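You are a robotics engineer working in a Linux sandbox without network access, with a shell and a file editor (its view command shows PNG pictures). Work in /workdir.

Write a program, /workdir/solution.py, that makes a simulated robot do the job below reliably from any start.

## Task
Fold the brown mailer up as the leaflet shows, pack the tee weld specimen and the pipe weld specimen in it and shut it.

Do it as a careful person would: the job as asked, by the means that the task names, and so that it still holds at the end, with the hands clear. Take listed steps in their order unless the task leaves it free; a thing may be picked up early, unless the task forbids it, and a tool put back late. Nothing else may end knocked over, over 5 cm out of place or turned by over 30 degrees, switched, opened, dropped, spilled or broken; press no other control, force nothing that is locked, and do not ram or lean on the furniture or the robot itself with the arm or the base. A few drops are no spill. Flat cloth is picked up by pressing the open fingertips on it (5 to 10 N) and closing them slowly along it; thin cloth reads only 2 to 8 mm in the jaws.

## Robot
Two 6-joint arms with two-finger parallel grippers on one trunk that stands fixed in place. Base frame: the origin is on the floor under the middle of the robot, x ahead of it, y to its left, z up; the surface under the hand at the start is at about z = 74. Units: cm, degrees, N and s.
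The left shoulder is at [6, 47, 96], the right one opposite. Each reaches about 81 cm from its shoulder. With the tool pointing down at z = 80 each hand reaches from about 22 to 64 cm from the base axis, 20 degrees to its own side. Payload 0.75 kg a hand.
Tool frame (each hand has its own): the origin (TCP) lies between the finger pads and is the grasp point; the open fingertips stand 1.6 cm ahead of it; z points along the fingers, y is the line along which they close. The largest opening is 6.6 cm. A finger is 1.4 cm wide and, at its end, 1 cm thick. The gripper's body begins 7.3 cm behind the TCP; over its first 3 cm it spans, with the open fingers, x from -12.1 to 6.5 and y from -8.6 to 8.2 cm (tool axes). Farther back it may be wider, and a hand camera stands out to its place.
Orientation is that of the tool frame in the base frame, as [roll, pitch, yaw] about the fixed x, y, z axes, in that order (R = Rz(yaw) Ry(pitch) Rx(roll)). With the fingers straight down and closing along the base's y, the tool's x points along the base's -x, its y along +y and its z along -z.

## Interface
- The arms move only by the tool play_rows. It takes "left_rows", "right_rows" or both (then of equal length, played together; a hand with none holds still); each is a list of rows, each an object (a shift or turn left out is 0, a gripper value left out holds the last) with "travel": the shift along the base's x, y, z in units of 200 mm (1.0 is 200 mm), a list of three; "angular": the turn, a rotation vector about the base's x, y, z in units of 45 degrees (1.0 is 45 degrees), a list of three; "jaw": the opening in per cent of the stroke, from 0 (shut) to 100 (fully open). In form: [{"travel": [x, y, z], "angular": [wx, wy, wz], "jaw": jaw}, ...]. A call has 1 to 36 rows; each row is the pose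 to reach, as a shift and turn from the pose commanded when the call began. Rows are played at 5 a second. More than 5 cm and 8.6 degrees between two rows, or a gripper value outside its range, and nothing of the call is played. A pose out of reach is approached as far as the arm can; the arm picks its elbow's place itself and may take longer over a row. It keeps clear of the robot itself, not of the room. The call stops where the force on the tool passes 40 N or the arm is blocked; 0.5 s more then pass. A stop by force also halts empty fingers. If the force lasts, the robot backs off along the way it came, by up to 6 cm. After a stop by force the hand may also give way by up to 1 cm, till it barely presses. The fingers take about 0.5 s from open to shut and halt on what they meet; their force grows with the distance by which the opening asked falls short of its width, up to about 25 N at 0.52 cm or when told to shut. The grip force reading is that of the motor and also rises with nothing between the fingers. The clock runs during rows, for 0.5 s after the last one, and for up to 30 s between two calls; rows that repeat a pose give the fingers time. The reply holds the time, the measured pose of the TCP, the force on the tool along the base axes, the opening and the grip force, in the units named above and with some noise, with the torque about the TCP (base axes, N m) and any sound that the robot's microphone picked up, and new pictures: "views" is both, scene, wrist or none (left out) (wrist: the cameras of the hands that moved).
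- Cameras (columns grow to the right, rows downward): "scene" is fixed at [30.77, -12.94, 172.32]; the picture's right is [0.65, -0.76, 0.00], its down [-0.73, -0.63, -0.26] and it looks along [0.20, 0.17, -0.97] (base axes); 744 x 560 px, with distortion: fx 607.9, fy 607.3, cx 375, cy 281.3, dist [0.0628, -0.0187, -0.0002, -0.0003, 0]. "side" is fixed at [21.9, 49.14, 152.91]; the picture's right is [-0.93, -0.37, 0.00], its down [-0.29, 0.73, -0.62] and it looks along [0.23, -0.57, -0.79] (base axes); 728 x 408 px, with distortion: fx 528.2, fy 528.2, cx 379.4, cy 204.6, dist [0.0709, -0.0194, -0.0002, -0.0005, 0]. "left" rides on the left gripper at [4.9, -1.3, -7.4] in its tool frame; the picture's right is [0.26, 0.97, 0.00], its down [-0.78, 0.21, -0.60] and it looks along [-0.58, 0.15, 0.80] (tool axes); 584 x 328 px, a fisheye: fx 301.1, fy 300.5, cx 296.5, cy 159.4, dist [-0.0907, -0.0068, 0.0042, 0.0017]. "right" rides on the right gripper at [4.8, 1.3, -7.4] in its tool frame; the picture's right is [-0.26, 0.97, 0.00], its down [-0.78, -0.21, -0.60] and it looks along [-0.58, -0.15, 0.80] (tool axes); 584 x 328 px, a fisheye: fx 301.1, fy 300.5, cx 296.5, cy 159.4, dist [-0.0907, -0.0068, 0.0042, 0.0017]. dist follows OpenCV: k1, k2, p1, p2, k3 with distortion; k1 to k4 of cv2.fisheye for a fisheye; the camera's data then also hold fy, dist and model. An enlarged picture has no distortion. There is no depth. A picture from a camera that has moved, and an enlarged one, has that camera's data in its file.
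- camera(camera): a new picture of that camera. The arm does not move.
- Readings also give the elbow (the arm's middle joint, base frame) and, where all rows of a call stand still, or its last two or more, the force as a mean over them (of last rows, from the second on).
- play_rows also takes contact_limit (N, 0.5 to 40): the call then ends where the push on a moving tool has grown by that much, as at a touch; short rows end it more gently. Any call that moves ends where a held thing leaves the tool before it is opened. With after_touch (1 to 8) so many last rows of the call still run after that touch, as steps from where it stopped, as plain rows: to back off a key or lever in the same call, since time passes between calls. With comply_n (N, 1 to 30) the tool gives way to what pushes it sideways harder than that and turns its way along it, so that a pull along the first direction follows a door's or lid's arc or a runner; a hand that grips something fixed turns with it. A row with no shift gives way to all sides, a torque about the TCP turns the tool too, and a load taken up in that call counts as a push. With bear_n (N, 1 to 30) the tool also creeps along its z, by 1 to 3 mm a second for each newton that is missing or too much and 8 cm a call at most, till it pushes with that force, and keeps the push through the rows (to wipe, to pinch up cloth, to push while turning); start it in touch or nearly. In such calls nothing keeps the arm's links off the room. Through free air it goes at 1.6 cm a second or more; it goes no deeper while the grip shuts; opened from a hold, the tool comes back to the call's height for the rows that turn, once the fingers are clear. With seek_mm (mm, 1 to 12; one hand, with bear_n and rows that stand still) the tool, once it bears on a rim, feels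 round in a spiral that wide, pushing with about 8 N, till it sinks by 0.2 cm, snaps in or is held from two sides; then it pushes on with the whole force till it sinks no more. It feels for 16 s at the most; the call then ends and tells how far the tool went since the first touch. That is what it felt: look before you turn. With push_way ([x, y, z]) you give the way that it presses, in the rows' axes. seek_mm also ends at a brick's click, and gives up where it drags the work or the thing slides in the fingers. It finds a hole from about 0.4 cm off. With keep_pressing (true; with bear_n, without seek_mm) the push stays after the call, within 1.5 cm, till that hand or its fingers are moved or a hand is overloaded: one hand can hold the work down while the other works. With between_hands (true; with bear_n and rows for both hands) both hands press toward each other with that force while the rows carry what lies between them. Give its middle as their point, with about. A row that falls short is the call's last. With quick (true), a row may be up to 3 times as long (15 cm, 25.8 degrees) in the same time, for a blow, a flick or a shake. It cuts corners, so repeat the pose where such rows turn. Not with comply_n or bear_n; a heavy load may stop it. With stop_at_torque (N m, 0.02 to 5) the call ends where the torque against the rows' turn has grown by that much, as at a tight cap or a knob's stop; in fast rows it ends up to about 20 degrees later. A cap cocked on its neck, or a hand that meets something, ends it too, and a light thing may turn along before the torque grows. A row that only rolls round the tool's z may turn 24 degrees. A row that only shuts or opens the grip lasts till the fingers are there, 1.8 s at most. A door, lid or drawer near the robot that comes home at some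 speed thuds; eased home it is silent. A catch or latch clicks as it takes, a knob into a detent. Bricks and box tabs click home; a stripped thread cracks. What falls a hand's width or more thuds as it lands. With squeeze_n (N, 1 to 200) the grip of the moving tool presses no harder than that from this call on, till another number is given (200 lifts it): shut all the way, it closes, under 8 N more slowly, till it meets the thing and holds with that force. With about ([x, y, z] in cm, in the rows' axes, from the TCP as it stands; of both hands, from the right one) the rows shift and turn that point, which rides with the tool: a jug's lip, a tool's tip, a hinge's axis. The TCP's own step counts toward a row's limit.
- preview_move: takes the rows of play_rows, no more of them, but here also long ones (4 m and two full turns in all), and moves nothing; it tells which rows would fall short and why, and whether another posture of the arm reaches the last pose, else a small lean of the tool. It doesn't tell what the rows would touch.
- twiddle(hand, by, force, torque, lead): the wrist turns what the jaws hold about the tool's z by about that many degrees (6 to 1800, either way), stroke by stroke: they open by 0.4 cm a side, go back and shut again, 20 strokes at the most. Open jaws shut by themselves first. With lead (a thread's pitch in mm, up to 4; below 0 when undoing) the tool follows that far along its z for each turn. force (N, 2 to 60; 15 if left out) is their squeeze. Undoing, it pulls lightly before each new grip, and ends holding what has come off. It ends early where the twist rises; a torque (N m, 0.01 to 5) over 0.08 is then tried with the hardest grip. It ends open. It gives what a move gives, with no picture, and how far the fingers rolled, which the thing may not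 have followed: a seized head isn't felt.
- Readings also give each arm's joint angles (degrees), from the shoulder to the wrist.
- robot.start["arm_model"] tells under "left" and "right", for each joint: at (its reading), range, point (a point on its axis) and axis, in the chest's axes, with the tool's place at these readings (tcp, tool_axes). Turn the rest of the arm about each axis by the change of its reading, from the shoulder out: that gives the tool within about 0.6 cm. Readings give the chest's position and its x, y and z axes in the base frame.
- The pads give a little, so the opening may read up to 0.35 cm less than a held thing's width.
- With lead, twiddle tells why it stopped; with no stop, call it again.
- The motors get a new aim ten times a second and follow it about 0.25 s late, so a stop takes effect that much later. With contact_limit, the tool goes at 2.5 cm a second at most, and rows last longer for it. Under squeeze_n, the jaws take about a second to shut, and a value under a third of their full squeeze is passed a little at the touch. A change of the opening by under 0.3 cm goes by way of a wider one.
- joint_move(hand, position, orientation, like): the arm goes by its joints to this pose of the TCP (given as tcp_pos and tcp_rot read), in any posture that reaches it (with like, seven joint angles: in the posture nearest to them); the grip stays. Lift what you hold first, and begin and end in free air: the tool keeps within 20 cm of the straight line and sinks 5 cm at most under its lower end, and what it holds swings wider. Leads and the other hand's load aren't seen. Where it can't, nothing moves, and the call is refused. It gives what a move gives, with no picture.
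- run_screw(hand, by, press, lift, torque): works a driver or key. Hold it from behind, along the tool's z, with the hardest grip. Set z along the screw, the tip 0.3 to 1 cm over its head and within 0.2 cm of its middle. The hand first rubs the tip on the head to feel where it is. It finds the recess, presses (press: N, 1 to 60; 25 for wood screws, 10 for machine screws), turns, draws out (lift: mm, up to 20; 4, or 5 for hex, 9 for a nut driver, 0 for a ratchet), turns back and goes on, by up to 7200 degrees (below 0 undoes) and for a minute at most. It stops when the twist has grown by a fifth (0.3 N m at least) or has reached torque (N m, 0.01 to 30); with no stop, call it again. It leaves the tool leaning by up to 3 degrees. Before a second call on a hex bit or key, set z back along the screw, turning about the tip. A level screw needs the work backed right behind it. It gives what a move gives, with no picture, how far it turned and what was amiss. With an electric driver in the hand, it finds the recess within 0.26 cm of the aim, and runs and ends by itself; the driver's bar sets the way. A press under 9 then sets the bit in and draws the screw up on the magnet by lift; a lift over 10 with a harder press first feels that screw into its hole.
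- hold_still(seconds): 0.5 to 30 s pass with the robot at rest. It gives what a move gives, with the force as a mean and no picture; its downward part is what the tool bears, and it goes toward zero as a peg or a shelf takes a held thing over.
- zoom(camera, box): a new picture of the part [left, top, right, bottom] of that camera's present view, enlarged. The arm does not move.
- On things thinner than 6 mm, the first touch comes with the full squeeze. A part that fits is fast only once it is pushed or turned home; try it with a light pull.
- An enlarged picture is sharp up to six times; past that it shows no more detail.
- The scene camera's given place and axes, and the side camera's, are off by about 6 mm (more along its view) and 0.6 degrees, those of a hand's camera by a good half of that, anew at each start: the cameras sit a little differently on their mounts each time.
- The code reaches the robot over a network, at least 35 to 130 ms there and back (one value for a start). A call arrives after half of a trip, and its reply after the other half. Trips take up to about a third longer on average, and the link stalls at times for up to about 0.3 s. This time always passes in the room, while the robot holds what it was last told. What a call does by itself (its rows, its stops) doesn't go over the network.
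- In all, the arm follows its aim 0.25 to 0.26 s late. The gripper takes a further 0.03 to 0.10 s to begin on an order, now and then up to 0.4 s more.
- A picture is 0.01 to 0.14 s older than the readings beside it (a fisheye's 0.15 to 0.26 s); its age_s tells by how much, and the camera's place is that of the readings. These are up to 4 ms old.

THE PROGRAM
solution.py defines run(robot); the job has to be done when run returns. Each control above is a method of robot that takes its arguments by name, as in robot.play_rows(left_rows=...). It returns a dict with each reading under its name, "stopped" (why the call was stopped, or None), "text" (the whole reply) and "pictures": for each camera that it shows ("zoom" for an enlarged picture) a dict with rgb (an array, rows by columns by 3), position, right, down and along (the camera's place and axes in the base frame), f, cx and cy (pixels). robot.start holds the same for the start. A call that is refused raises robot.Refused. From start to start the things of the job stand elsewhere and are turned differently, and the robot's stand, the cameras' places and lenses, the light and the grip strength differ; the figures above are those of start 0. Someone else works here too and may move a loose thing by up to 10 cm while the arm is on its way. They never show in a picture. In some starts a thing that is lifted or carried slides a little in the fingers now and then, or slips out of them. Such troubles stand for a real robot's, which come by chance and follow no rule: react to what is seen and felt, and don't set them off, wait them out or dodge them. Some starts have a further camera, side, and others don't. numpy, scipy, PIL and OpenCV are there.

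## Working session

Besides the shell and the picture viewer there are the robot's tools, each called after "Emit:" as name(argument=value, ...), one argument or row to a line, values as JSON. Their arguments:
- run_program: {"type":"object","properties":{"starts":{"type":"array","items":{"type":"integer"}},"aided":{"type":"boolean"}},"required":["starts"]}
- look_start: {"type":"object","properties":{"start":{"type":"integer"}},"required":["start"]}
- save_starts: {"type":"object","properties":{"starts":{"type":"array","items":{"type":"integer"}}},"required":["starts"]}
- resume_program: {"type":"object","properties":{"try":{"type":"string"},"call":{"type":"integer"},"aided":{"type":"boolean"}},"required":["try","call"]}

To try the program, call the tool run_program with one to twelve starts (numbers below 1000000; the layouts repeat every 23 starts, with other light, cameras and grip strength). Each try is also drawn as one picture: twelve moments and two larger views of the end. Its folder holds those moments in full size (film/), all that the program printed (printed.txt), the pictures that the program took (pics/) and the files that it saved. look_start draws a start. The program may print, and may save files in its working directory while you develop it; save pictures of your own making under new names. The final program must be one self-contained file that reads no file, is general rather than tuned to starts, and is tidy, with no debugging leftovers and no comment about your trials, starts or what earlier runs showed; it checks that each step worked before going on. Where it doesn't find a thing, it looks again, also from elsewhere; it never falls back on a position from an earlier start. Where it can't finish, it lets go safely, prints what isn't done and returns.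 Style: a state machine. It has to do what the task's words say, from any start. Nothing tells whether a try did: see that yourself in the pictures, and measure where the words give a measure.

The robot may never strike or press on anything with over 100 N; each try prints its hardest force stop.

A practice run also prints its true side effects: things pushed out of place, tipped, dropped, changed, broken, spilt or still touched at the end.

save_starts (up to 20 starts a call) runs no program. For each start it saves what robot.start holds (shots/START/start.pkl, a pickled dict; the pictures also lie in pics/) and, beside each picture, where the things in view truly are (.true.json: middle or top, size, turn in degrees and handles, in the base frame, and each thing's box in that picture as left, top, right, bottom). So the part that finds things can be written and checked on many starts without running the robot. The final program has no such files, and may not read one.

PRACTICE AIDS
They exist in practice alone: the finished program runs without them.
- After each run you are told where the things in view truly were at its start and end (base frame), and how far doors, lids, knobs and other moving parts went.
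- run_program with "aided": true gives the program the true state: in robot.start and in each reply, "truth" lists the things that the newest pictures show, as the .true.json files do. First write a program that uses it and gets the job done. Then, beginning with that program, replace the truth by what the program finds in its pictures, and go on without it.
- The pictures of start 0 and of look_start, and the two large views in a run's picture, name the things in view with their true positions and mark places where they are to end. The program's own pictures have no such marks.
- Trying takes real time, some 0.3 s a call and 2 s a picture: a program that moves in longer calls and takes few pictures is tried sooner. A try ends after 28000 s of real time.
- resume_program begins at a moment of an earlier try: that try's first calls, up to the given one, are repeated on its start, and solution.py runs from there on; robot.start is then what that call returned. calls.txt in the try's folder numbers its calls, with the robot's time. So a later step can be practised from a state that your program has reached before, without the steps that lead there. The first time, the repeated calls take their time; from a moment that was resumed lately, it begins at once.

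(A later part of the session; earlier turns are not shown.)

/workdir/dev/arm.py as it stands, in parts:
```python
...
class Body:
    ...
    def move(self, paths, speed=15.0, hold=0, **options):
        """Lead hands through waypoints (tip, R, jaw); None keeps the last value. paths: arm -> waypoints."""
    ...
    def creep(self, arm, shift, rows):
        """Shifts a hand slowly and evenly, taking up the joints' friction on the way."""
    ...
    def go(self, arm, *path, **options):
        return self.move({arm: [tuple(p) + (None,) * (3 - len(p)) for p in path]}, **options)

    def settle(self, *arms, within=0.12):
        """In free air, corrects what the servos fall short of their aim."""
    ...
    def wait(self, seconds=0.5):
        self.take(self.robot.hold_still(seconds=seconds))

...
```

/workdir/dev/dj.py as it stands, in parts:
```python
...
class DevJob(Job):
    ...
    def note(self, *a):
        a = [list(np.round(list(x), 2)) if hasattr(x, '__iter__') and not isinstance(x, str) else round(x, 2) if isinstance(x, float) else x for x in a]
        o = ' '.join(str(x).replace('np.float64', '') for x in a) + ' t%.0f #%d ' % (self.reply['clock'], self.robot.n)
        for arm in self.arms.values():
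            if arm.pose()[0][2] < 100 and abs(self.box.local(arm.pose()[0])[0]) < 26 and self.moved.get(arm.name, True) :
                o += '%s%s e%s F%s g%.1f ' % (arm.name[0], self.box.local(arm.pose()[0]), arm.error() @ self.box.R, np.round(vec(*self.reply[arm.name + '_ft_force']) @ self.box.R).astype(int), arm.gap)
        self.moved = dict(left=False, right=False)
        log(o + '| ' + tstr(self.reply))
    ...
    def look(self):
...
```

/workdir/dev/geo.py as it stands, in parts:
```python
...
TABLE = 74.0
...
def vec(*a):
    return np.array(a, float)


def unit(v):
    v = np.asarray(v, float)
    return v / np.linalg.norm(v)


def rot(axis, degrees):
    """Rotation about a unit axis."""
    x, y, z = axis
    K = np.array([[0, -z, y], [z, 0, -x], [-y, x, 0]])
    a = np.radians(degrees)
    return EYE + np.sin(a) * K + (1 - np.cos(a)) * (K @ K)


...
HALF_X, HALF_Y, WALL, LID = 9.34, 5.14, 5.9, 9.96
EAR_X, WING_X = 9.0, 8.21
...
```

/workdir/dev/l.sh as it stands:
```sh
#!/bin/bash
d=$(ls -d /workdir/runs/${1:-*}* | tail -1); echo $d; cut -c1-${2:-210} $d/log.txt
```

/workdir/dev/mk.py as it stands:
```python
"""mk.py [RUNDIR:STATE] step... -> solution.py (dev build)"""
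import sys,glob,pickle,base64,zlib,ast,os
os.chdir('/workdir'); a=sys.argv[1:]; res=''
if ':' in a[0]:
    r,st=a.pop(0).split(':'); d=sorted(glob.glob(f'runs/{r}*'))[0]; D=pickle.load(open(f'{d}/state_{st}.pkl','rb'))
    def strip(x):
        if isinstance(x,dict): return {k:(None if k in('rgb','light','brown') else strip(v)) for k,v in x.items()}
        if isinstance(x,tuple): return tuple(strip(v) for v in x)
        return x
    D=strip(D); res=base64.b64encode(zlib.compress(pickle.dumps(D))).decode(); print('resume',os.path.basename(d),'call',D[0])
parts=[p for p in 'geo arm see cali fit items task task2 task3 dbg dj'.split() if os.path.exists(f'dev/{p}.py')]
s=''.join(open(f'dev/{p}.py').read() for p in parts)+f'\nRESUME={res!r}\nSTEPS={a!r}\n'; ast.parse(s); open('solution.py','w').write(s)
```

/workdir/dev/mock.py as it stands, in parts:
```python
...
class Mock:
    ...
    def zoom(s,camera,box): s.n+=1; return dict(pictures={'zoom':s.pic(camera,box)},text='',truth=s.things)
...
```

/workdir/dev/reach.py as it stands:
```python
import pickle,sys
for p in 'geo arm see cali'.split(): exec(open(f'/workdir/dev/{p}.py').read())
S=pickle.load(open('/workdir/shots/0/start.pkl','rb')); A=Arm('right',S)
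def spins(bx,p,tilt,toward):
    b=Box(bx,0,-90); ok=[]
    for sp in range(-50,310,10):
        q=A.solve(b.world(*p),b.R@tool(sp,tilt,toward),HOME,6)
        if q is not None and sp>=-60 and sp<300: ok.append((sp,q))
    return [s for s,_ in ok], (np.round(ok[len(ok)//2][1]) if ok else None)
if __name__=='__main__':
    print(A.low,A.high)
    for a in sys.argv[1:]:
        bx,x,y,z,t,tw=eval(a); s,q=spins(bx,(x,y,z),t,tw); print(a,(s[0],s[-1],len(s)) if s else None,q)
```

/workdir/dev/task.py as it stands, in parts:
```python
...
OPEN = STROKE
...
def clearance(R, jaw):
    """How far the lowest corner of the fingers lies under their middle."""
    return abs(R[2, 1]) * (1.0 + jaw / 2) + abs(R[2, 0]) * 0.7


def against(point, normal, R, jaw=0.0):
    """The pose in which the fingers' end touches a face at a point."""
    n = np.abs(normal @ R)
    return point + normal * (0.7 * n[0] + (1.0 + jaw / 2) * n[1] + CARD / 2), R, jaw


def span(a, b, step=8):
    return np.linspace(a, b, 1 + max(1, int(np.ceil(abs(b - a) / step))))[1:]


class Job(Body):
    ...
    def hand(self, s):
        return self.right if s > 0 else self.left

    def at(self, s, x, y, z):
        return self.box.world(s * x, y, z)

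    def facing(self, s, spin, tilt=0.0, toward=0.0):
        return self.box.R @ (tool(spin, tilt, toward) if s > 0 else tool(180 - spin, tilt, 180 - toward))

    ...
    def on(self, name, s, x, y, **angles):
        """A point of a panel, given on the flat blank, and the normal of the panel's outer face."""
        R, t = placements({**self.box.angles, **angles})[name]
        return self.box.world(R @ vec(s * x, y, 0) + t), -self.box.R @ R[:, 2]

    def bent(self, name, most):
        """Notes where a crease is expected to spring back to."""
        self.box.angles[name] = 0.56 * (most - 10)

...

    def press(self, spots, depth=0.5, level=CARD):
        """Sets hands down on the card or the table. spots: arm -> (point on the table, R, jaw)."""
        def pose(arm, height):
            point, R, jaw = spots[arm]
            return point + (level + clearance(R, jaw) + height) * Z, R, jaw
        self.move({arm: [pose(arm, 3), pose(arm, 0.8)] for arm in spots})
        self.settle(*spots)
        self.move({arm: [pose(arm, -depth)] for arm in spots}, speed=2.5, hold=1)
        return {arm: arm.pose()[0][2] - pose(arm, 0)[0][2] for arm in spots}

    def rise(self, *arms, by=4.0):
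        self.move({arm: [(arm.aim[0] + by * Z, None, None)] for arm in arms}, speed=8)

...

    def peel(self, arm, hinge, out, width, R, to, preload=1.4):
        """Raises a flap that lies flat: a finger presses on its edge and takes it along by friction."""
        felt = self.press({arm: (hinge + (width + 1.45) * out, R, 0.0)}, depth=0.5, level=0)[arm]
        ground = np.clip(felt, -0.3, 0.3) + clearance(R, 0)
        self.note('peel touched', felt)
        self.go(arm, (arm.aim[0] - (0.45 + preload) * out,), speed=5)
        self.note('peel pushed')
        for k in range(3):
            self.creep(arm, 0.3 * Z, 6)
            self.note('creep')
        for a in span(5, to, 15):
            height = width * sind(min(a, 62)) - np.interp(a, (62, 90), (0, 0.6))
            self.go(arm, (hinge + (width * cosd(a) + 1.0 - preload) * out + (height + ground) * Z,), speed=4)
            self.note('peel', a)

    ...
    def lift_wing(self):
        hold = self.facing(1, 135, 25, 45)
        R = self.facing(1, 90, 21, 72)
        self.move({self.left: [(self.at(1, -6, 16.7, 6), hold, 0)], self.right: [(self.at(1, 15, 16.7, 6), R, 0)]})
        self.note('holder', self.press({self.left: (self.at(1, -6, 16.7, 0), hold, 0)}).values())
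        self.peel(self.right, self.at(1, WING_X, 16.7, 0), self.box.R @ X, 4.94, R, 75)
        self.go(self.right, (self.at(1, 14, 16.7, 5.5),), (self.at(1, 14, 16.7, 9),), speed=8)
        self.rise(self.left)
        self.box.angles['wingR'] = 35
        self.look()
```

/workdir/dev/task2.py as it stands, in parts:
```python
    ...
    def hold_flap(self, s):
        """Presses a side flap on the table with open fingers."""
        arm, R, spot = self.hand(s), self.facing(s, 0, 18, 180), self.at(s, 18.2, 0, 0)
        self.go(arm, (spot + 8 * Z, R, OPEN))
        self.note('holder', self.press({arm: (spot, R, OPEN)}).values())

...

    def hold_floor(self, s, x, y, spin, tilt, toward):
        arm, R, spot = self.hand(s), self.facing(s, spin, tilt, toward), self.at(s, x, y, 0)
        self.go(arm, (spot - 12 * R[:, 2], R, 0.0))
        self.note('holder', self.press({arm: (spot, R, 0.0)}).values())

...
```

Emit:
resume_program(
  try="021_start14",
  call=131,
  aided=true,
)

```text
start 14: the program ran to its end; ended at 267 s after 32 calls; force stops 0; side effects: none; picture: runs/022_start14/film.png
truly, at the start (base frame, cm): brown mailer middle [36.5, -0.2, 74.1], turned -88.0 degrees; tee weld specimen middle [54.1, -17.2, 74.8], turned -37.0 degrees; brown mailer inside top [36.9, -0.1, 74.3], turned -88.0 degrees; pipe weld specimen middle [53.1, 17.1, 74.8], turned 166.0 degrees; brown mailer left outer wall middle [36.0, 12.1, 74.1], turned to -0.0 degrees (shut 90.0, open 0.0); brown mailer left wall top middle [35.9, 15.4, 74.1], turned to -0.0 degrees (shut 90.0, open 0.0); brown mailer left back ear middle [44.0, 11.4, 74.1], turned to 0.0 degrees (shut 90.0, open 0.0); brown mailer left inner wall middle [35.8, 18.6, 74.1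], turned to -0.0 degrees (shut 90.0, open 0.0); brown mailer left front ear middle [28.1, 10.8, 74.1], turned to -0.0 degrees (shut 90.0, open 0.0); brown mailer left lid wing middle [52.2, 10.8, 74.1], turned to 0.0 degrees (shut 90.0, open 0.0); brown mailer back wall middle [44.6, 0.2, 74.1], turned to -0.0 degrees (shut 90.0, open 0.0); brown mailer front wall middle [28.5, -0.5, 74.1], turned to -0.0 degrees (shut 90.0, open 0.0); brown mailer right front ear middle [29.0, -11.7, 74.1], turned to -0.0 degrees (shut 90.0, open 0.0); brown mailer right wall top middle [37.1, -15.7, 74.1], turned to -0.0 degrees (shut 90.0, open 0.0); brown mailer right inner wall middle [37.3, -18.9, 74.1], turned to -0.0 degrees (shut 90.0, open 0.0); brown mailer lid middle [52.6, 0.5, 74.1], turned to -0.0 degrees (shut 90.0, open 0.0)
truly, at the end (base frame, cm): brown mailer middle [40.4, -0.5, 74.1], turned -87.0 degrees; tee weld specimen middle [54.1, -17.2, 74.8], turned -37.0 degrees; brown mailer inside top [40.8, -0.4, 74.3], turned -87.0 degrees; pipe weld specimen middle [53.1, 17.1, 74.8], turned 166.0 degrees; brown mailer left inner wall middle [39.6, 18.3, 74.2], turned to 0.2 degrees (shut 90.0, open 0.0); brown mailer right inner wall middle [41.3, -19.2, 74.2], turned to 0.1 degrees (shut 90.0, open 0.0); brown mailer left wall top middle [39.7, 15.1, 74.2], turned to -0.2 degrees (shut 90.0, open 0.0); brown mailer right wall top middle [41.2, -16.0, 74.2], turned to -0.1 degrees (shut 90.0, open 0.0); brown mailer right front ear middle [33.0, -12.1, 74.2], turned to 0.1 degrees (shut 90.0, open 0.0); brown mailer right outer wall middle [41.0, -12.7, 74.2], turned to 0.0 degrees (shut 90.0, open 0.0); brown mailer left outer wall middle [39.9, 11.8, 74.2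], turned to 0.0 degrees (shut 90.0, open 0.0); brown mailer left front ear middle [32.0, 10.4, 74.2], turned to 0.9 degrees (shut 90.0, open 0.0); brown mailer left back ear middle [47.2, 11.1, 76.0], turned to 1.2 degrees (shut 90.0, open 0.0); brown mailer right back ear middle [48.3, -11.4, 76.0], turned to 0.0 degrees (shut 90.0, open 0.0); brown mailer left lid wing middle [53.5, 10.5, 81.2], turned to 1.2 degrees (shut 90.0, open 0.0); brown mailer right lid wing middle [54.3, -10.2, 81.3], turned to 4.3 degrees (shut 90.0, open 0.0)
truly, parts that move: brown mailer left outer wall turns from 90 (shut) to 0 (open) degrees: -0 at the start, -0 to 0.7 on the way, 0 at the end; brown mailer left wall top turns from 90 (shut) to 0 (open) degrees: -0 at the start, -0.4 to 0.6 on the way, -0.2 at the end; brown mailer left back ear turns from 90 (shut) to 0 (open) degrees: 0 at the start, 0 to 1.3 on the way, 1.2 at the end; brown mailer left inner wall turns from 90 (shut) to 0 (open) degrees: -0 at the start, -0 to 0.5 on the way, 0.2 at the end; brown mailer left front ear turns from 90 (shut) to 0 (open) degrees: -0 at the start, -0 to 1 on the way, 0.9 at the end; brown mailer left lid wing turns from 90 (shut) to 0 (open) degrees: 0 at the start, 0 to 1.3 on the way, 1.2 at the end; brown mailer back wall turns from 90 (shut) to 0 (open) degrees: -0 at the start, -0 to 40.5 on the way, 39.8 at the end; brown mailer front wall turns from 90 (shut) to 0 (open) degrees: -0 at the start, -0 to 2 on the way, 1 at the end
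```

```bash
cd /workdir; dev/l.sh
```

```text
/workdir/runs/022_start14
holder [(0.01)] t211 #135 l[-4.32  2.66  0.63] e[0.18 0.06 0.51] F[-7 -8 10] g0.0 r[21.32 -4.02 19.04] e[ 0.08 -0.01  0.04] F[-4  6  0] g6.5 | (40.0, -0.4, 74.1, -89.0, 0) back=40
peel touched -0.21 t221 #139 r[  5.45 -12.53   0.12] e[-0.05 -0.04  0.29] F[11 -6 11] g0.0 | (40.1, -0.5, 74.1, -89.0, 0) back=40
peel pushed t222 #140 r[  5.45 -12.5    0.12] e[-0.05 -1.86  0.29] F[ 23 -18  21] g0.0 | (40.1, -0.5, 74.1, -89.0, 0) back=40
creep t224 #141 r[  5.4  -11.14   0.15] e[-0.1  -0.5   0.02] F[ 3 -4 -4] g0.0 | (40.4, -0.5, 74.2, -88.0, 0) back=40
creep t226 #142 r[  5.45 -11.1    0.19] e[-0.05 -0.46 -0.24] F[ 0  0 -8] g0.0 | (40.5, -0.5, 74.2, -88.0, 0) back=40
creep t228 #143 r[  5.47 -11.08   0.39] e[-0.03 -0.44 -0.33] F[-1 -1 -9] g0.0 | (40.5, -0.5, 74.2, -87.0, 0) front=2 back=40
peel 20.0 t228 #144 r[  5.52 -10.39   2.01] e[ 0.02 -0.1  -0.13] F[ 1 -1 -8] g0.0 | (40.5, -0.5, 74.1, -87.0, 0) back=40
peel 35.0 t230 #145 r[ 5.59 -9.62  3.37] e[ 0.09 -0.05 -0.14] F[ 1 -1 -7] g0.0 | (40.5, -0.5, 74.1, -87.0, 0) back=40
peel 50.0 t230 #146 r[ 5.58 -8.63  4.46] e[ 0.08 -0.09 -0.18] F[ 0 -1 -7] g0.0 | (40.5, -0.5, 74.1, -87.0, 0) back=40
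peel 65.0 t232 #147 r[ 5.56 -7.29  5.29] e[ 0.06 -0.05  0.03] F[ 9 -8  2] g0.0 | (40.5, -0.5, 74.1, -87.0, 0) back=40
peel 80.0 t232 #148 r[ 5.49 -5.89  4.95] e[-0.01 -0.12  0.01] F[ 9 -9  2] g0.0 | (40.5, -0.5, 74.1, -87.0, 0) back=40
backed off t235 #149 r[  5.6  -10.11   1.66] e[ 0.1  -0.05 -0.01] F[ 8 -6  4] g0.0 | (40.5, -0.5, 74.1, -87.0, 0) back=40
front 90 t238 #150 r[ 5.33 -6.3   4.74] e[-0.17  0.07  0.05] F[-9  6 -6] g0.0 | (40.5, -0.6, 74.1, -87.0, 0) back=40
front 120 t240 #151 r[ 5.56 -3.61  4.49] e[ 0.06 -0.05  0.  ] F[ 9 -5  2] g0.0 | (40.5, -0.6, 74.1, -87.0, 0) back=40
front 135 t241 #152 r[ 5.49 -2.41  3.76] e[-0.01 -0.07 -0.03] F[ 9 -7  3] g0.0 | (40.5, -0.6, 74.1, -87.0, 0) back=40
front 150 t242 #153 r[ 5.54 -1.44  2.78] e[ 0.04 -0.08  0.04] F[ 9 -7  3] g0.0 | (40.5, -0.6, 74.1, -87.0, 0) back=40
front 165 t243 #154 r[ 5.53 -0.85  1.65] e[ 0.03 -0.06  0.01] F[ 8 -7  4] g0.0 | (40.5, -0.6, 74.1, -87.0, 0) back=40
waited t252 #155 | (40.5, -0.6, 74.1, -87.0, 0) back=40
let go t256 #156 r[ 5.55 -8.38  3.55] e[ 0.05 -0.08 -0.03] F[ 9 -8  2] g0.0 | (40.5, -0.6, 74.1, -87.0, 0) back=40
LOOK #163 (40.4, -0.5, 74.1, -87.0, 0) back=40 wingR=4
== done fold_front call 163 t 266.6
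```

```bash
cd /workdir; python3 - <<'E'
s=open('/workdir/dev/task.py').read()
s=s.replace('''            return point + (level + clearance(R, jaw) + height) * Z, R, jaw
''','''            give = 1.3 * min(height, 0) * R[:, 2] * (1, 1, 0)
            return point + give + (level + clearance(R, jaw) + height) * Z, R, jaw
''').replace("def press(self, spots, depth=0.5,","def press(self, spots, depth=0.65,")
s=s.replace("def peel(self, arm, hinge, out, width, R, to, preload=1.4):","def peel(self, arm, holder, hinge, out, width, R, to, preload=1.5):")
s=s.replace('''        self.go(arm, (arm.aim[0] - (0.45 + preload) * out,), speed=5)
        self.note('peel pushed')
        for k in range(3):
            self.creep(arm, 0.3 * Z, 6)
            self.note('creep')
''','''        edge = hinge + (width + 1.0 - preload) * out
        self.move({arm: [(vec(*edge[:2], arm.aim[0][2]), None, None)], holder: [(holder.aim[0] + 0.5 * out, None, None)]}, speed=5)
        self.note('peel pushed')
        for k in range(3):
            self.creep(arm, 0.35 * Z, 5)
            self.note('creep')
''').replace("self.peel(self.right, self.at(1, WING_X","self.peel(self.right, self.left, self.at(1, WING_X")
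open('/workdir/dev/task.py','w').write(s)
s=open('/workdir/dev/task2.py').read()
i=s.index("    def hold_floor(")
s=s[:i]+'''    def hold_floor(self, s, x, y, spin, tilt, toward, jaw=0.0):
        arm, R, spot = self.hand(s), self.facing(s, spin, tilt, toward), self.at(s, x, y, 0)
        self.go(arm, (self.at(s, 20, y, 12), R, jaw), (spot + 6 * Z,))
        self.note('holder', self.press({arm: (spot, R, jaw)}).values())

    def fold_front(self, most=165):
        self.box.angles['back'] = 40
        self.hold_floor(-1, -0.3, 2.6, 0, 27, 180, 2.2)
        R = self.facing(1, 0, 25, 192)
        self.go(self.right, (self.at(1, 20, -12.5, 12), R, 0), (self.at(1, 2.6, -12.5, 6),))
        self.peel(self.right, self.left, self.at(1, 2.6, -HALF_Y, 0), -self.box.R @ Y, WALL, R, 80)
        self.box.angles['front'] = 80

        def pose(front, off=0.0):
            R = self.facing(1, np.interp(front, (60, 100), (0, 30)), np.interp(front, (60, 100, 150), (25, 35, 27)), np.interp(front, (60, 100, 150), (192, 125, 135)))
            point, normal = self.on('front', 1, 4.0, -HALF_Y - 4.6, front=front)
            return against(point + off * normal, normal, R)
        self.go(self.right, (self.at(1, 2.6, -13, 4.5),), pose(45, 1.5), speed=8)
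        self.note('backed off')
        for a, b in ((45, 90), (90, 120), (120, 135), (135, 150), (150, most)):
            self.go(self.right, *[pose(c) for c in span(a, b)], speed=8)
            self.box.angles['front'] = b
            self.note('front', b)
        self.wait(8)
        self.note('waited')
        self.go(self.right, *[pose(c) for c in span(most, 60)], speed=12)
        self.bent('front', most)
        self.note('let go')
        self.rise(self.right, by=6)
        self.go(self.left, (self.left.aim[0] - 12 * self.left.aim[1][:, 2],))
        self.look()
'''
open('/workdir/dev/task2.py','w').write(s)
E
python3 dev/mk.py 021:shift_out fold_front; python3 dev/mock.py 14; tail -1 w/mock/log.txt | cut -c1-200
```

```text
resume 021_start14 call 131
calls 163 pictures 3 time 62

fold_front: r.tip/front -0.5#148(1.0); l.rail/front 0.5#151(0.3); l.root/front -0.4#153(1.0); l.fish/r.rail 1.0#154(1.0); l.tip/front -0.6#156(0.1); l.bulky/fearL 0.6#156(0.3); 
== done fold_front call 163 t 61.59999999999999
```

Emit:
resume_program(
  try="021_start14",
  call=131,
  aided=true,
)

```text
start 14: the program ran to its end; ended at 273 s after 34 calls; force stops 0; side effects: none; picture: runs/023_start14/film.png
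truly, at the start (base frame, cm): brown mailer middle [36.5, -0.2, 74.1], turned -88.0 degrees; tee weld specimen middle [54.1, -17.2, 74.8], turned -37.0 degrees; brown mailer inside top [36.9, -0.1, 74.3], turned -88.0 degrees; pipe weld specimen middle [53.1, 17.1, 74.8], turned 166.0 degrees; brown mailer left outer wall middle [36.0, 12.1, 74.1], turned to -0.0 degrees (shut 90.0, open 0.0); brown mailer left wall top middle [35.9, 15.4, 74.1], turned to -0.0 degrees (shut 90.0, open 0.0); brown mailer left back ear middle [44.0, 11.4, 74.1], turned to 0.0 degrees (shut 90.0, open 0.0); brown mailer left inner wall middle [35.8, 18.6, 74.1], turned to -0.0 degrees (shut 90.0, open 0.0); brown mailer left front ear middle [28.1, 10.8, 74.1], turned to -0.0 degrees (shut 90.0, open 0.0); brown mailer left lid wing middle [52.2, 10.8, 74.1], turned to 0.0 degrees (shut 90.0, open 0.0); brown mailer back wall middle [44.6, 0.2, 74.1], turned to -0.0 degrees (shut 90.0, open 0.0); brown mailer front wall middle [28.5, -0.5, 74.1], turned to -0.0 degrees (shut 90.0, open 0.0); brown mailer right front ear middle [29.0, -11.7, 74.1], turned to -0.0 degrees (shut 90.0, open 0.0); brown mailer right wall top middle [37.1, -15.7, 74.1], turned to -0.0 degrees (shut 90.0, open 0.0); brown mailer right inner wall middle [37.3, -18.9, 74.1], turned to -0.0 degrees (shut 90.0, open 0.0); brown mailer lid middle [52.6, 0.5, 74.1], turned to -0.0 degrees (shut 90.0, open 0.0)
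truly, at the end (base frame, cm): brown mailer middle [40.5, -0.2, 74.1], turned -87.0 degrees; tee weld specimen middle [54.1, -17.2, 74.8], turned -37.0 degrees; brown mailer inside top [40.9, -0.2, 74.3], turned -87.0 degrees; pipe weld specimen middle [53.1, 17.1, 74.8], turned 166.0 degrees; brown mailer left inner wall middle [39.4, 18.5, 74.2], turned to 0.2 degrees (shut 90.0, open 0.0); brown mailer right inner wall middle [41.5, -19.0, 74.2], turned to 0.1 degrees (shut 90.0, open 0.0); brown mailer left wall top middle [39.6, 15.4, 74.2], turned to -0.2 degrees (shut 90.0, open 0.0); brown mailer right wall top middle [41.3, -15.8, 74.2], turned to -0.1 degrees (shut 90.0, open 0.0); brown mailer left outer wall middle [39.8, 12.1, 74.2], turned to 0.3 degrees (shut 90.0, open 0.0); brown mailer right front ear middle [33.1, -11.9, 74.2], turned to 0.1 degrees (shut 90.0, open 0.0); brown mailer left front ear middle [31.9, 10.6, 74.2], turned to 1.0 degrees (shut 90.0, open 0.0); brown mailer right outer wall middle [41.1, -12.5, 74.2], turned to 0.0 degrees (shut 90.0, open 0.0); brown mailer left back ear middle [47.1, 11.4, 76.0], turned to 1.2 degrees (shut 90.0, open 0.0); brown mailer right back ear middle [48.4, -11.0, 76.0], turned to 0.0 degrees (shut 90.0, open 0.0); brown mailer left lid wing middle [53.3, 10.9, 81.2], turned to 1.3 degrees (shut 90.0, open 0.0); brown mailer right lid wing middle [54.4, -9.8, 81.3], turned to 4.3 degrees (shut 90.0, open 0.0)
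truly, parts that move: brown mailer left outer wall turns from 90 (shut) to 0 (open) degrees: -0 at the start, -0 to 0.3 on the way, 0.3 at the end; brown mailer left wall top turns from 90 (shut) to 0 (open) degrees: -0 at the start, -0.2 to -0 on the way, -0.2 at the end; brown mailer left back ear turns from 90 (shut) to 0 (open) degrees: 0 at the start, 0 to 1.3 on the way, 1.2 at the end; brown mailer left inner wall turns from 90 (shut) to 0 (open) degrees: -0 at the start, -0 to 0.2 on the way, 0.2 at the end; brown mailer left front ear turns from 90 (shut) to 0 (open) degrees: -0 at the start, -0 to 1 on the way, 1 at the end; brown mailer left lid wing turns from 90 (shut) to 0 (open) degrees: 0 at the start, 0 to 1.3 on the way, 1.3 at the end; brown mailer back wall turns from 90 (shut) to 0 (open) degrees: -0 at the start, -0 to 40.5 on the way, 40 at the end; brown mailer front wall turns from 90 (shut) to 0 (open) degrees: -0 at the start, -0 to 5.3 on the way, 0.3 at the end
```

```bash
cd /workdir; dev/l.sh
```

```text
/workdir/runs/023_start14
holder [(0.16)] t216 #136 l[0.23 2.63 0.63] e[0.31 0.03 0.81] F[-2 -2 11] g2.1 r[21.37 -4.04 19.08] e[ 0.13 -0.03  0.08] F[-3  5 -1] g6.5 | (39.9, -0.3, 74.1, -89.0, 0) back=40 wingR=4
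peel touched -0.2 t228 #141 r[  2.75 -12.46   0.18] e[-0.12 -0.03  0.3 ] F[-1  1  7] g0.0 | (40.0, -0.4, 74.1, -89.0, 0) back=40 wingR=4
peel pushed t229 #142 l[0.06 2.52 0.64] e[0.14 0.42 0.82] F[11 11 -2] g2.1 r[  2.57 -12.35   0.18] e[-0.03 -1.81  0.3 ] F[ 23 -16  20] g0.0 | (39.9, -0.3, 74.1, -89.0, 0) back=40 wingR=4
creep t230 #143 r[  2.5  -11.47   0.2 ] e[-0.1  -0.93 -0.03] F[ 1 -4 -5] g0.0 | (40.1, -0.2, 74.1, -88.0, 0) back=40 wingR=4
creep t232 #144 r[  2.76 -11.27   0.2 ] e[ 0.16 -0.73 -0.38] F[-4  1 -9] g0.0 | (40.3, -0.2, 74.2, -87.0, 0) back=40
creep t233 #145 r[  2.79 -11.2    0.46] e[ 0.19 -0.66 -0.47] F[-3  1 -9] g0.0 | (40.4, -0.2, 74.2, -87.0, 0) front=2 back=40
peel 20.0 t234 #146 r[  2.73 -11.04   1.56] e[ 0.13 -0.86 -0.63] F[ 2 -4 -9] g0.0 | (40.4, -0.2, 74.4, -87.0, 2) front=5 back=40
peel 35.0 t235 #147 r[ 2.83 -9.49  3.42] e[ 0.23 -0.02 -0.14] F[ 1 -1 -8] g0.0 | (40.5, -0.2, 74.1, -87.0, 0) back=40
peel 50.0 t236 #148 r[ 2.74 -8.55  4.6 ] e[ 0.14 -0.12 -0.1 ] F[ 1 -1 -6] g0.0 | (40.5, -0.2, 74.1, -87.0, 0) back=40
peel 65.0 t237 #149 r[ 2.8  -7.22  5.31] e[ 0.2  -0.08 -0.02] F[ 9 -8  3] g0.0 | (40.5, -0.2, 74.1, -87.0, 0) back=40
peel 80.0 t238 #150 r[ 2.79 -5.72  4.97] e[ 0.19 -0.06 -0.03] F[10 -8  2] g0.0 | (40.5, -0.2, 74.1, -87.0, 0) back=40
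backed off t241 #151 r[  4.19 -10.19   1.6 ] e[ 0.19 -0.08 -0.02] F[ 7 -6  4] g0.0 | (40.5, -0.2, 74.1, -87.0, 0) back=40
front 90 t245 #152 r[ 4.05 -6.34  4.67] e[ 0.05  0.02 -0.02] F[-10   6  -6] g0.0 | (40.5, -0.2, 74.1, -87.0, 0) back=40
front 120 t246 #153 r[ 4.35 -3.46  4.33] e[ 0.35  0.08 -0.15] F[ 7 -5  4] g0.0 | (40.5, -0.2, 74.1, -87.0, 0) back=40
front 135 t247 #154 r[ 4.26 -2.34  3.64] e[ 0.26 -0.03 -0.12] F[ 9 -6  2] g0.0 | (40.5, -0.2, 74.1, -87.0, 0) back=40
front 150 t248 #155 r[ 4.25 -1.43  2.55] e[ 0.25 -0.1  -0.13] F[ 9 -6  3] g0.0 | (40.5, -0.2, 74.1, -87.0, 0) back=40
front 165 t249 #156 r[ 4.17 -0.95  1.63] e[ 0.17 -0.13 -0.1 ] F[ 7 -6  4] g0.0 | (40.5, -0.2, 74.1, -87.0, 0) back=40
waited t258 #157 | (40.5, -0.2, 74.1, -87.0, 0) back=40
let go t262 #158 r[ 4.09 -8.46  3.61] e[ 0.09 -0.11  0.06] F[ 8 -8  2] g0.0 | (40.5, -0.2, 74.1, -87.0, 0) back=40
LOOK #165 (40.5, -0.2, 74.1, -87.0, 0) back=40 wingR=4
== done fold_front call 165 t 272.8
```

```bash
cd /workdir; cat >> dev/task2.py <<'E'

    def test_back(self, most=172):
        self.hold_flap(-1)

        def pose(back, off=0.0):
            R = self.facing(1, 180, np.interp(back, (70, 110, 150), (72, 55, 15)), np.interp(back, (70, 110, 150), (200, 205, 230)))
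            point, normal = self.on('back', 1, 3.5, HALF_Y + np.interp(back, (90, 125), (6.5, 4.8)), back=back)
            return against(point + off * normal, normal, R)
        now = 68
        start = pose(now, 1.5)
        outside = start[0] + self.box.R @ vec(12, 1, 0)
        self.go(self.right, (outside + 3 * Z, start[1], 0), (outside,), start)
        for a, b in ((now, 110), (110, 135), (135, 150), (150, 162), (162, most)):
            self.go(self.right, *[pose(c) for c in span(a, b)], speed=10)
            self.box.angles['back'] = b
            self.note('back', b)
        self.robot.zoom(camera='scene', box=[230, 230, 480, 480])
        self.wait(15)
        self.note('waited')
        self.go(self.right, *[pose(c) for c in span(most, 75)], speed=12)
        self.bent('back', most)
        self.go(self.right, (self.right.aim[0] + self.box.R @ vec(12, 2, 0),))
        self.note('let go')
        self.rise(self.left, by=8)
        self.look()
E
python3 dev/mk.py 020:fold_back test_back; python3 dev/mock.py 14; tail -1 w/mock/log.txt | cut -c1-200
```

```text
resume 020_start14 call 139
calls 159 pictures 4 time 48

test_back: r.rail/wingR -1.2#145(0.3); 
== done test_back call 159 t 48.3
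```

Emit:
resume_program(
  try="020_start14",
  call=139,
  aided=true,
)

```text
start 14: the program ran to its end; ended at 243 s after 8 calls; force stops 0; side effects: lab box right dust is still touched; lab box left inner is still touched; picture: runs/024_start14/film.png
truly, at the start (base frame, cm): brown mailer middle [36.5, -0.2, 74.1], turned -88.0 degrees; tee weld specimen middle [54.1, -17.2, 74.8], turned -37.0 degrees; brown mailer inside top [36.9, -0.1, 74.3], turned -88.0 degrees; pipe weld specimen middle [53.1, 17.1, 74.8], turned 166.0 degrees; brown mailer left outer wall middle [36.0, 12.1, 74.1], turned to -0.0 degrees (shut 90.0, open 0.0); brown mailer left wall top middle [35.9, 15.4, 74.1], turned to -0.0 degrees (shut 90.0, open 0.0); brown mailer left back ear middle [44.0, 11.4, 74.1], turned to 0.0 degrees (shut 90.0, open 0.0); brown mailer left inner wall middle [35.8, 18.6, 74.1], turned to -0.0 degrees (shut 90.0, open 0.0); brown mailer left front ear middle [28.1, 10.8, 74.1], turned to -0.0 degrees (shut 90.0, open 0.0); brown mailer left lid wing middle [52.2, 10.8, 74.1], turned to 0.0 degrees (shut 90.0, open 0.0); brown mailer back wall middle [44.6, 0.2, 74.1], turned to -0.0 degrees (shut 90.0, open 0.0); brown mailer front wall middle [28.5, -0.5, 74.1], turned to -0.0 degrees (shut 90.0, open 0.0); brown mailer right front ear middle [29.0, -11.7, 74.1], turned to -0.0 degrees (shut 90.0, open 0.0); brown mailer right wall top middle [37.1, -15.7, 74.1], turned to -0.0 degrees (shut 90.0, open 0.0); brown mailer right inner wall middle [37.3, -18.9, 74.1], turned to -0.0 degrees (shut 90.0, open 0.0); brown mailer lid middle [52.6, 0.5, 74.1], turned to -0.0 degrees (shut 90.0, open 0.0)
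truly, at the end (base frame, cm): brown mailer middle [35.7, -0.3, 76.6], turned -87.0 degrees; tee weld specimen middle [54.1, -17.2, 74.8], turned -37.0 degrees; brown mailer inside top [36.1, -0.2, 76.8], turned -87.0 degrees; pipe weld specimen middle [53.1, 17.1, 74.8], turned 166.0 degrees; brown mailer left inner wall middle [34.7, 18.3, 74.1], turned to 1.8 degrees (shut 90.0, open 0.0); brown mailer right back ear middle [42.2, -10.5, 81.3], turned to 0.9 degrees (shut 90.0, open 0.0); brown mailer left wall top middle [34.8, 15.1, 74.2], turned to 5.9 degrees (shut 90.0, open 0.0); brown mailer left outer wall middle [35.0, 11.8, 74.6], turned to 2.6 degrees (shut 90.0, open 0.0); brown mailer right lid wing middle [43.0, -7.7, 89.0], turned to 34.9 degrees (shut 90.0, open 0.0); brown mailer right outer wall middle [36.4, -12.4, 78.8], turned to 0.6 degrees (shut 90.0, open 0.0); brown mailer left back ear middle [41.1, 11.6, 77.2], turned to -1.8 degrees (shut 90.0, open 0.0); brown mailer back wall middle [41.7, 0.6, 79.4], turned to 73.2 degrees (shut 90.0, open 0.0); brown mailer right wall top middle [36.6, -15.6, 79.5], turned to 0.4 degrees (shut 90.0, open 0.0); brown mailer left front ear middle [27.1, 10.3, 74.7], turned to 1.4 degrees (shut 90.0, open 0.0); brown mailer lid middle [43.6, 2.1, 87.0], turned to 3.1 degrees (shut 90.0, open 0.0); brown mailer right inner wall middle [36.7, -18.7, 80.1], turned to -0.0 degrees (shut 90.0, open 0.0)
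truly, parts that move: brown mailer left outer wall turns from 90 (shut) to 0 (open) degrees: -0 at the start, -1.1 to 2.9 on the way, 2.6 at the end; brown mailer left wall top turns from 90 (shut) to 0 (open) degrees: -0 at the start, -0.6 to 5.9 on the way, 5.9 at the end; brown mailer left back ear turns from 90 (shut) to 0 (open) degrees: 0 at the start, -4 to 1.3 on the way, -1.8 at the end; brown mailer left inner wall turns from 90 (shut) to 0 (open) degrees: -0 at the start, -0 to 1.8 on the way, 1.8 at the end; brown mailer left front ear turns from 90 (shut) to 0 (open) degrees: -0 at the start, -0 to 1.5 on the way, 1.4 at the end; brown mailer left lid wing turns from 90 (shut) to 0 (open) degrees: 0 at the start, 0 to 1.3 on the way, 1.3 at the end; brown mailer back wall turns from 90 (shut) to 0 (open) degrees: -0 at the start, -0 to 134.6 on the way, 73.2 at the end; brown mailer front wall turns from 90 (shut) to 0 (open) degrees: -0 at the start, -0 to 1.3 on the way, 1.2 at the end
```

```bash
cd /workdir; dev/l.sh
```

```text
/workdir/runs/024_start14
holder [(0.15)] t235 #144 l[-18.16   0.12   0.51] e[0.3  0.12 0.8 ] F[-5 -5 25] g6.6 r[21.72 -3.54 19.06] e[-0.03 -0.12  0.06] F[-3  5 -1] g6.4 | (35.2, -0.6, 74.2, -88.0, 0) back=65 lid=14
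back 110 t240 #146 r[5.38 7.33 6.83] e[1.88 3.04 1.17] F[ 4 15  0] g0.0 | (35.4, -0.5, 75.8, -88.0, 8) back=86 bearR=3 wingR=8 bearL=-3 outerL=3 topL=4
!! #147 stopped in row 8 (right hand): the arm was blocked (hand on something outside); the commanded pose is now the measured one []
ing>", line 1, in <module>
  File "solution.py", line 926, in test_back
    self.go(self.right, *[pose(c) for c in span(a, b)], speed=10)
    ~~~~~~~^^^^^^^^^^^^^^^^^^^^^^^^^^^^^^^^^^^^^^^^^^^^^^^^^^^^^^
  File "solution.py", line 432, in go
    return self.move({arm: [tuple(p) + (None,) * (3 - len(p)) for p in path]}, **options)
           ~~~~~~~~~^^^^^^^^^^^^^^^^^^^^^^^^^^^^^^^^^^^^^^^^^^^^^^^^^^^^^^^^^^^^^^^^^^^^^
  File "solution.py", line 398, in move
    return self.play(steps, **options)
           ~~~~~~~~~^^^^^^^^^^^^^^^^^^
  File "solution.py", line 979, in play
    return super().play(steps, **k)
           ~~~~~~~~~~~~^^^^^^^^^^^^
  File "solution.py", line 428, in play
    raise Trouble(reply['stopped'] or 'a pose was out of reach')
<run_path>.Trouble: stopped in row 8 (right hand): the arm was blocked (hand on something outside); the commanded pose is now the measured one
```

```bash
cd /workdir; python3 - <<'E'
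s=open('/workdir/dev/task2.py').read()
i=s.index("    def test_back(")
s=s[:i]+'''    def test_back(self, most=172):
        self.hold_flap(-1)

        def pose(back, off=0.0):
            R = self.facing(1, 180, np.interp(back, (70, 110, 150), (80, 60, 45)), 180)
            point, normal = self.on('lid', 1, 5.0, HALF_Y + 15, back=back, lid=0)
            return against(point + off * normal, normal, R)
        start = pose(68, 2.5)
        outside = start[0] + self.box.R @ vec(14, 0, 0)
        self.go(self.right, (self.at(1, 26, -3, 17), start[1], 0), (outside + self.box.R @ vec(4, 0, 0),), start)
        self.go(self.right, *[pose(c) for c in span(68, 136)], speed=10)
        self.box.angles.update(back=134, lid=3)
        self.note('held')

        def push(back, off=0.0):
            R = self.facing(-1, 60, np.interp(back, (134, 170), (30, 18)), 235)
            point, normal = self.on('back', -1, 5.5, HALF_Y + 4.8, back=back)
            return against(point + off * normal, normal, R)
        self.go(self.left, (self.at(-1, 20, 0, 12),), (self.at(-1, 20, 4, 12), push(134)[1], 0), push(134, 3), push(134, 0.5))
        for b in (140, 150, 160, 170):
            self.go(self.left, push(b), speed=5)
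            self.box.angles.update(back=b)
            self.note('push', b)
        self.wait(15)
        self.note('waited')
        self.go(self.left, push(130), push(130, 3), (self.at(-1, 22, 4, 12),))
        self.go(self.right, *[pose(c) for c in span(136, 70)], speed=12)
        self.bent('back', most)
        self.go(self.right, (self.right.aim[0] + self.box.R @ vec(16, 2, 0),))
        self.note('let go')
        self.look()
'''
open('/workdir/dev/task2.py','w').write(s)
E
python3 dev/mk.py 020:fold_back test_back; python3 dev/mock.py 14; tail -1 w/mock/log.txt | cut -c1-200
```

```text
resume 020_start14 call 139
calls 159 pictures 3 time 52

test_back: r.root/tuck 0.6#145(0.7); 
== done test_back call 159 t 52.199999999999996
```

Emit:
resume_program(
  try="020_start14",
  call=139,
  aided=true,
)

```text
start 14: the program ran to its end; ended at 280 s after 20 calls; force stops 0; side effects: none; picture: runs/025_start14/film.png
truly, at the start (base frame, cm): brown mailer middle [36.5, -0.2, 74.1], turned -88.0 degrees; tee weld specimen middle [54.1, -17.2, 74.8], turned -37.0 degrees; brown mailer inside top [36.9, -0.1, 74.3], turned -88.0 degrees; pipe weld specimen middle [53.1, 17.1, 74.8], turned 166.0 degrees; brown mailer left outer wall middle [36.0, 12.1, 74.1], turned to -0.0 degrees (shut 90.0, open 0.0); brown mailer left wall top middle [35.9, 15.4, 74.1], turned to -0.0 degrees (shut 90.0, open 0.0); brown mailer left back ear middle [44.0, 11.4, 74.1], turned to 0.0 degrees (shut 90.0, open 0.0); brown mailer left inner wall middle [35.8, 18.6, 74.1], turned to -0.0 degrees (shut 90.0, open 0.0); brown mailer left front ear middle [28.1, 10.8, 74.1], turned to -0.0 degrees (shut 90.0, open 0.0); brown mailer left lid wing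 middle [52.2, 10.8, 74.1], turned to 0.0 degrees (shut 90.0, open 0.0); brown mailer back wall middle [44.6, 0.2, 74.1], turned to -0.0 degrees (shut 90.0, open 0.0); brown mailer front wall middle [28.5, -0.5, 74.1], turned to -0.0 degrees (shut 90.0, open 0.0); brown mailer right front ear middle [29.0, -11.7, 74.1], turned to -0.0 degrees (shut 90.0, open 0.0); brown mailer right wall top middle [37.1, -15.7, 74.1], turned to -0.0 degrees (shut 90.0, open 0.0); brown mailer right inner wall middle [37.3, -18.9, 74.1], turned to -0.0 degrees (shut 90.0, open 0.0); brown mailer lid middle [52.6, 0.5, 74.1], turned to -0.0 degrees (shut 90.0, open 0.0)
truly, at the end (base frame, cm): brown mailer middle [34.6, -0.7, 74.1], turned -88.0 degrees; tee weld specimen middle [54.1, -17.2, 74.8], turned -37.0 degrees; brown mailer inside top [35.0, -0.7, 74.3], turned -88.0 degrees; pipe weld specimen middle [53.1, 17.1, 74.8], turned 166.0 degrees; brown mailer right lid wing middle [39.1, -10.9, 84.9], turned to 3.7 degrees (shut 90.0, open 0.0); brown mailer left lid wing middle [38.5, 9.8, 84.9], turned to 1.2 degrees (shut 90.0, open 0.0); brown mailer left inner wall middle [33.9, 18.1, 74.2], turned to 0.3 degrees (shut 90.0, open 0.0); brown mailer right inner wall middle [35.2, -19.4, 74.2], turned to -0.0 degrees (shut 90.0, open 0.0); brown mailer right wall top middle [35.1, -16.2, 74.2], turned to 0.4 degrees (shut 90.0, open 0.0); brown mailer left wall top middle [34.0, 14.9, 74.2], turned to -0.3 degrees (shut 90.0, open 0.0); brown mailer right back ear middle [40.5, -11.7, 76.9], turned to -7.8 degrees (shut 90.0, open 0.0); brown mailer left back ear middle [39.8, 10.7, 76.9], turned to -7.8 degrees (shut 90.0, open 0.0); brown mailer right outer wall middle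 [35.0, -13.0, 74.2], turned to 0.1 degrees (shut 90.0, open 0.0); brown mailer left outer wall middle [34.1, 11.6, 74.2], turned to 0.1 degrees (shut 90.0, open 0.0); brown mailer right front ear middle [27.0, -12.2, 74.2], turned to 0.6 degrees (shut 90.0, open 0.0); brown mailer tuck flap middle [37.3, -0.6, 92.3], turned to 0.5 degrees (shut 90.0, open 0.0)
truly, parts that move: brown mailer left outer wall turns from 90 (shut) to 0 (open) degrees: -0 at the start, -0.1 to 0.1 on the way, 0.1 at the end; brown mailer left wall top turns from 90 (shut) to 0 (open) degrees: -0 at the start, -0.4 to 0.1 on the way, -0.3 at the end; brown mailer left back ear turns from 90 (shut) to 0 (open) degrees: 0 at the start, -20.3 to 0 on the way, -7.8 at the end; brown mailer left inner wall turns from 90 (shut) to 0 (open) degrees: -0 at the start, -0 to 0.4 on the way, 0.3 at the end; brown mailer left front ear turns from 90 (shut) to 0 (open) degrees: -0 at the start, -0 to 1 on the way, 1 at the end; brown mailer left lid wing turns from 90 (shut) to 0 (open) degrees: 0 at the start, 0 to 1.3 on the way, 1.2 at the end; brown mailer back wall turns from 90 (shut) to 0 (open) degrees: -0 at the start, -0 to 145.1 on the way, 87.6 at the end; brown mailer front wall turns from 90 (shut) to 0 (open) degrees: -0 at the start, -0 to 1.2 on the way, 1.1 at the end
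```

```bash
cd /workdir; dev/l.sh
```

```text
/workdir/runs/025_start14
holder [(0.15)] t233 #143 l[-18.17   0.07   0.51] e[0.29 0.07 0.8 ] F[-3 -2 21] g6.6 r[21.71 -3.53 19.06] e[-0.04 -0.11  0.06] F[-4  6 -1] g6.4 | (35.1, -0.6, 74.2, -88.0, 0) back=65 lid=14
held t242 #145 r[ 4.99 -4.54 11.48] e[-0.01  0.31  0.14] F[-7  8 -6] g0.0 | (35.2, -0.6, 74.2, -88.0, 0) lid=18 wingR=4
push 140 t249 #147 l[-5.42  2.14  4.  ] e[0.08 0.34 0.42] F[10 12 -2] g0.0 | (34.9, -0.5, 74.1, -88.0, 0) back=135 lid=15 wingR=4
push 150 t250 #148 l[-5.44  1.97  3.84] e[0.06 0.79 1.02] F[ 8 11  2] g0.0 | (34.9, -0.5, 74.1, -88.0, 0) back=137 lid=15 wingR=4 bearL=-2
push 160 t251 #149 l[-5.45  1.79  3.59] e[0.05 1.05 1.55] F[5 8 7] g0.0 | (34.9, -0.5, 74.1, -88.0, 0) back=140 lid=15 wingR=4 bearL=-6
push 170 t252 #150 l[-5.37  1.78  3.35] e[0.13 1.31 2.13] F[ 4  7 13] g0.0 | (34.9, -0.5, 74.1, -88.0, 0) back=142 lid=15 wingR=4 bearL=-11
waited t267 #151 | (34.9, -0.5, 74.1, -88.0, 0) back=145 lid=15 wingR=4 bearL=-20
let go t274 #154 l[-22.02   4.11  12.11] e[-0.02  0.11  0.11] F[ 4  9 -3] g0.0 r[21.12 13.5  13.61] e[ 0.12  0.05 -0.15] F[-1  3 -6] g0.0 | (34.6, -0.7, 74.1, -88.0, 0) lid=15 bearR=-8 wingR=4 bearL=-8
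LOOK #159 (34.6, -0.7, 74.1, -88.0, 0) back=88 lid=15 bearR=-8 wingR=4 bearL=-8
== done test_back call 159 t 279.7
```

```bash
cd /workdir
python3 - <<'E'
s=open('/workdir/dev/task2.py').read()
i=s.index("    def fold_front(")
s=s[:i]+'''    def lift_front(self, most=46):
        """One finger pins the floor behind the crease, the other clamps the wall's edge, and the hand rolls over."""
        R0, across = self.facing(1, 0, 20, 180), self.box.R @ X
        middle = self.at(1, 4, -HALF_Y - 3.2, 0)
        self.go(self.right, (self.at(1, 22, -6, 14), R0, OPEN), (middle + 6 * Z,))
        self.note('pinch down', self.press({self.right: (middle, R0, OPEN)}, depth=0.6).values())
        sunk = self.right.aim[0] - self.right.pose()[0]
        self.go(self.right, (None, None, 0.0), hold=3, squeeze_n=9)
        self.note('pinched')
        heel = self.at(1, 4, -HALF_Y + 1.0, 0)
        tip = self.right.pose()[0] - heel

        def pose(roll):
            turn = rot(-across, roll)
            R = turn @ R0
            return heel + turn @ tip + 0.6 * (1.3 * -R[:, 2] * (1, 1, 0) - Z), R, 0.0
        for a, b in ((0, 4), (4, 12), (12, 28), (28, most)):
            self.go(self.right, *[pose(c) for c in span(a, b, 2)], speed=6)
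            self.box.angles['front'] = b * 1.17
            self.note('roll', b)
        self.go(self.right, (self.right.aim[0] + 1.0 * Z, None, OPEN), squeeze_n=200)
        self.go(self.right, (self.right.aim[0] + 6 * Z,))
        self.bent('front', 1.17 * most)
        self.look()

    def fold_front(self, most=137, dwell=30):
        self.hold_floor(-1, 2.5, 1.5, 0, 25, 180)

        def pose(front, off=0.0):
            R = self.facing(1, np.interp(front, (20, 100), (20, 30)), 32, np.interp(front, (20, 100, 140), (125, 125, 140)))
            point, normal = self.on('front', 1, 3.0, -HALF_Y - 4.7, front=front)
            return against(point + off * normal, normal, R)

        def under(front, out=0.0):
            R = self.facing(1, 45, 38, 112)
            edge, normal = self.on('front', 1, 3.0, -HALF_Y - WALL, front=front)
            away = unit(np.cross(self.box.R @ X, R[:, 2]))
            tip = against(edge + 1.5 * R[:, 2], away * np.sign(away @ normal), R)[0] - out * (self.box.R @ Y)
            return vec(tip[0], tip[1], max(tip[2], TABLE + clearance(R, 0) + 0.2)), R, 0.0
        now = self.box.angles['front']
        start = under(now, 1.5)
        self.go(self.right, (self.at(1, 22, -8, 14), start[1], 0), (start[0] + 6 * Z,), (start[0] + 0.4 * Z,))
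        self.settle(self.right)
        self.go(self.right, start, under(now), speed=5)
        self.note('under')
        for a, b in ((now, 45), (45, 70)):
            self.go(self.right, *[under(c) for c in span(a, b)], speed=6)
            self.box.angles['front'] = b
            self.note('front', b)
        for a, b in ((70, 100), (100, 120), (120, most)):
            self.go(self.right, *[pose(c) for c in span(a, b)], speed=8)
            self.box.angles['front'] = b
            self.note('front', b)
        self.go(self.right, pose(most + 8), speed=8)
        self.note('front more')
        self.wait(dwell)
        self.note('waited')
        self.go(self.right, *[pose(c) for c in span(most, 65)], speed=12)
        self.bent('front', most)
        self.note('let go')
        self.rise(self.right, by=6)
        self.go(self.left, (self.left.aim[0] - 12 * self.left.aim[1][:, 2],))
        self.look()
        for k in range(2):
            self.wait(30)
            self.note('later')
'''
open('/workdir/dev/task2.py','w').write(s)
E
python3 dev/mk.py 021:shift_out "box.angles.update(back=40)" lift_front fold_front; python3 dev/mock.py 14; tail -1 w/mock/log.txt | cut -c1-200
```

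```text
resume 021_start14 call 131
calls 151 pictures 3 time 37

lift_front: r.tip/front -0.4#137(1.0); 
```

```bash
cd /workdir; tail -8 w/mock/log.txt | cut -c1-200; python3 dev/reach.py 40,3,-10,1,38,112 40,3,-10,1,38,130 40,3,-10,1,38,150 40,3,-6,4,32,125
```

```text
    ~~~~~~~^^^^^^^^^^^^^^^^^^^^^^^^^^^^^^^^^^^^^^^^^^^^^^^^^^^^^^^^^^^^^^^^^^^^^^^^^^^^^^^^^^^^^^^^^^^^^^^
  File "solution.py", line 432, in go
    return self.move({arm: [tuple(p) + (None,) * (3 - len(p)) for p in path]}, **options)
           ~~~~~~~~~^^^^^^^^^^^^^^^^^^^^^^^^^^^^^^^^^^^^^^^^^^^^^^^^^^^^^^^^^^^^^^^^^^^^^
  File "solution.py", line 394, in move
    raise Trouble('the %s hand cannot reach %s' % (arm.name, np.round(tip, 1)))
sol.Trouble: the right hand cannot reach [28.2 -3.5 78.1]

[-175. -104.    2. -175. -105. -175.] [175.  70. 178. 175. 126. 175.]
40,3,-10,1,38,112 (-50, 290, 33) [ 73.  38. 106. -72.  30.  96.]
40,3,-10,1,38,130 (-50, 290, 32) [ 69.  35. 113. -96.  17. 110.]
40,3,-10,1,38,150 (-50, 170, 21) [ 62.  33. 116.   9.  -7.  73.]
40,3,-6,4,32,125 (-50, 290, 33) [ 64.  33. 104. -46.  21.  64.]
```

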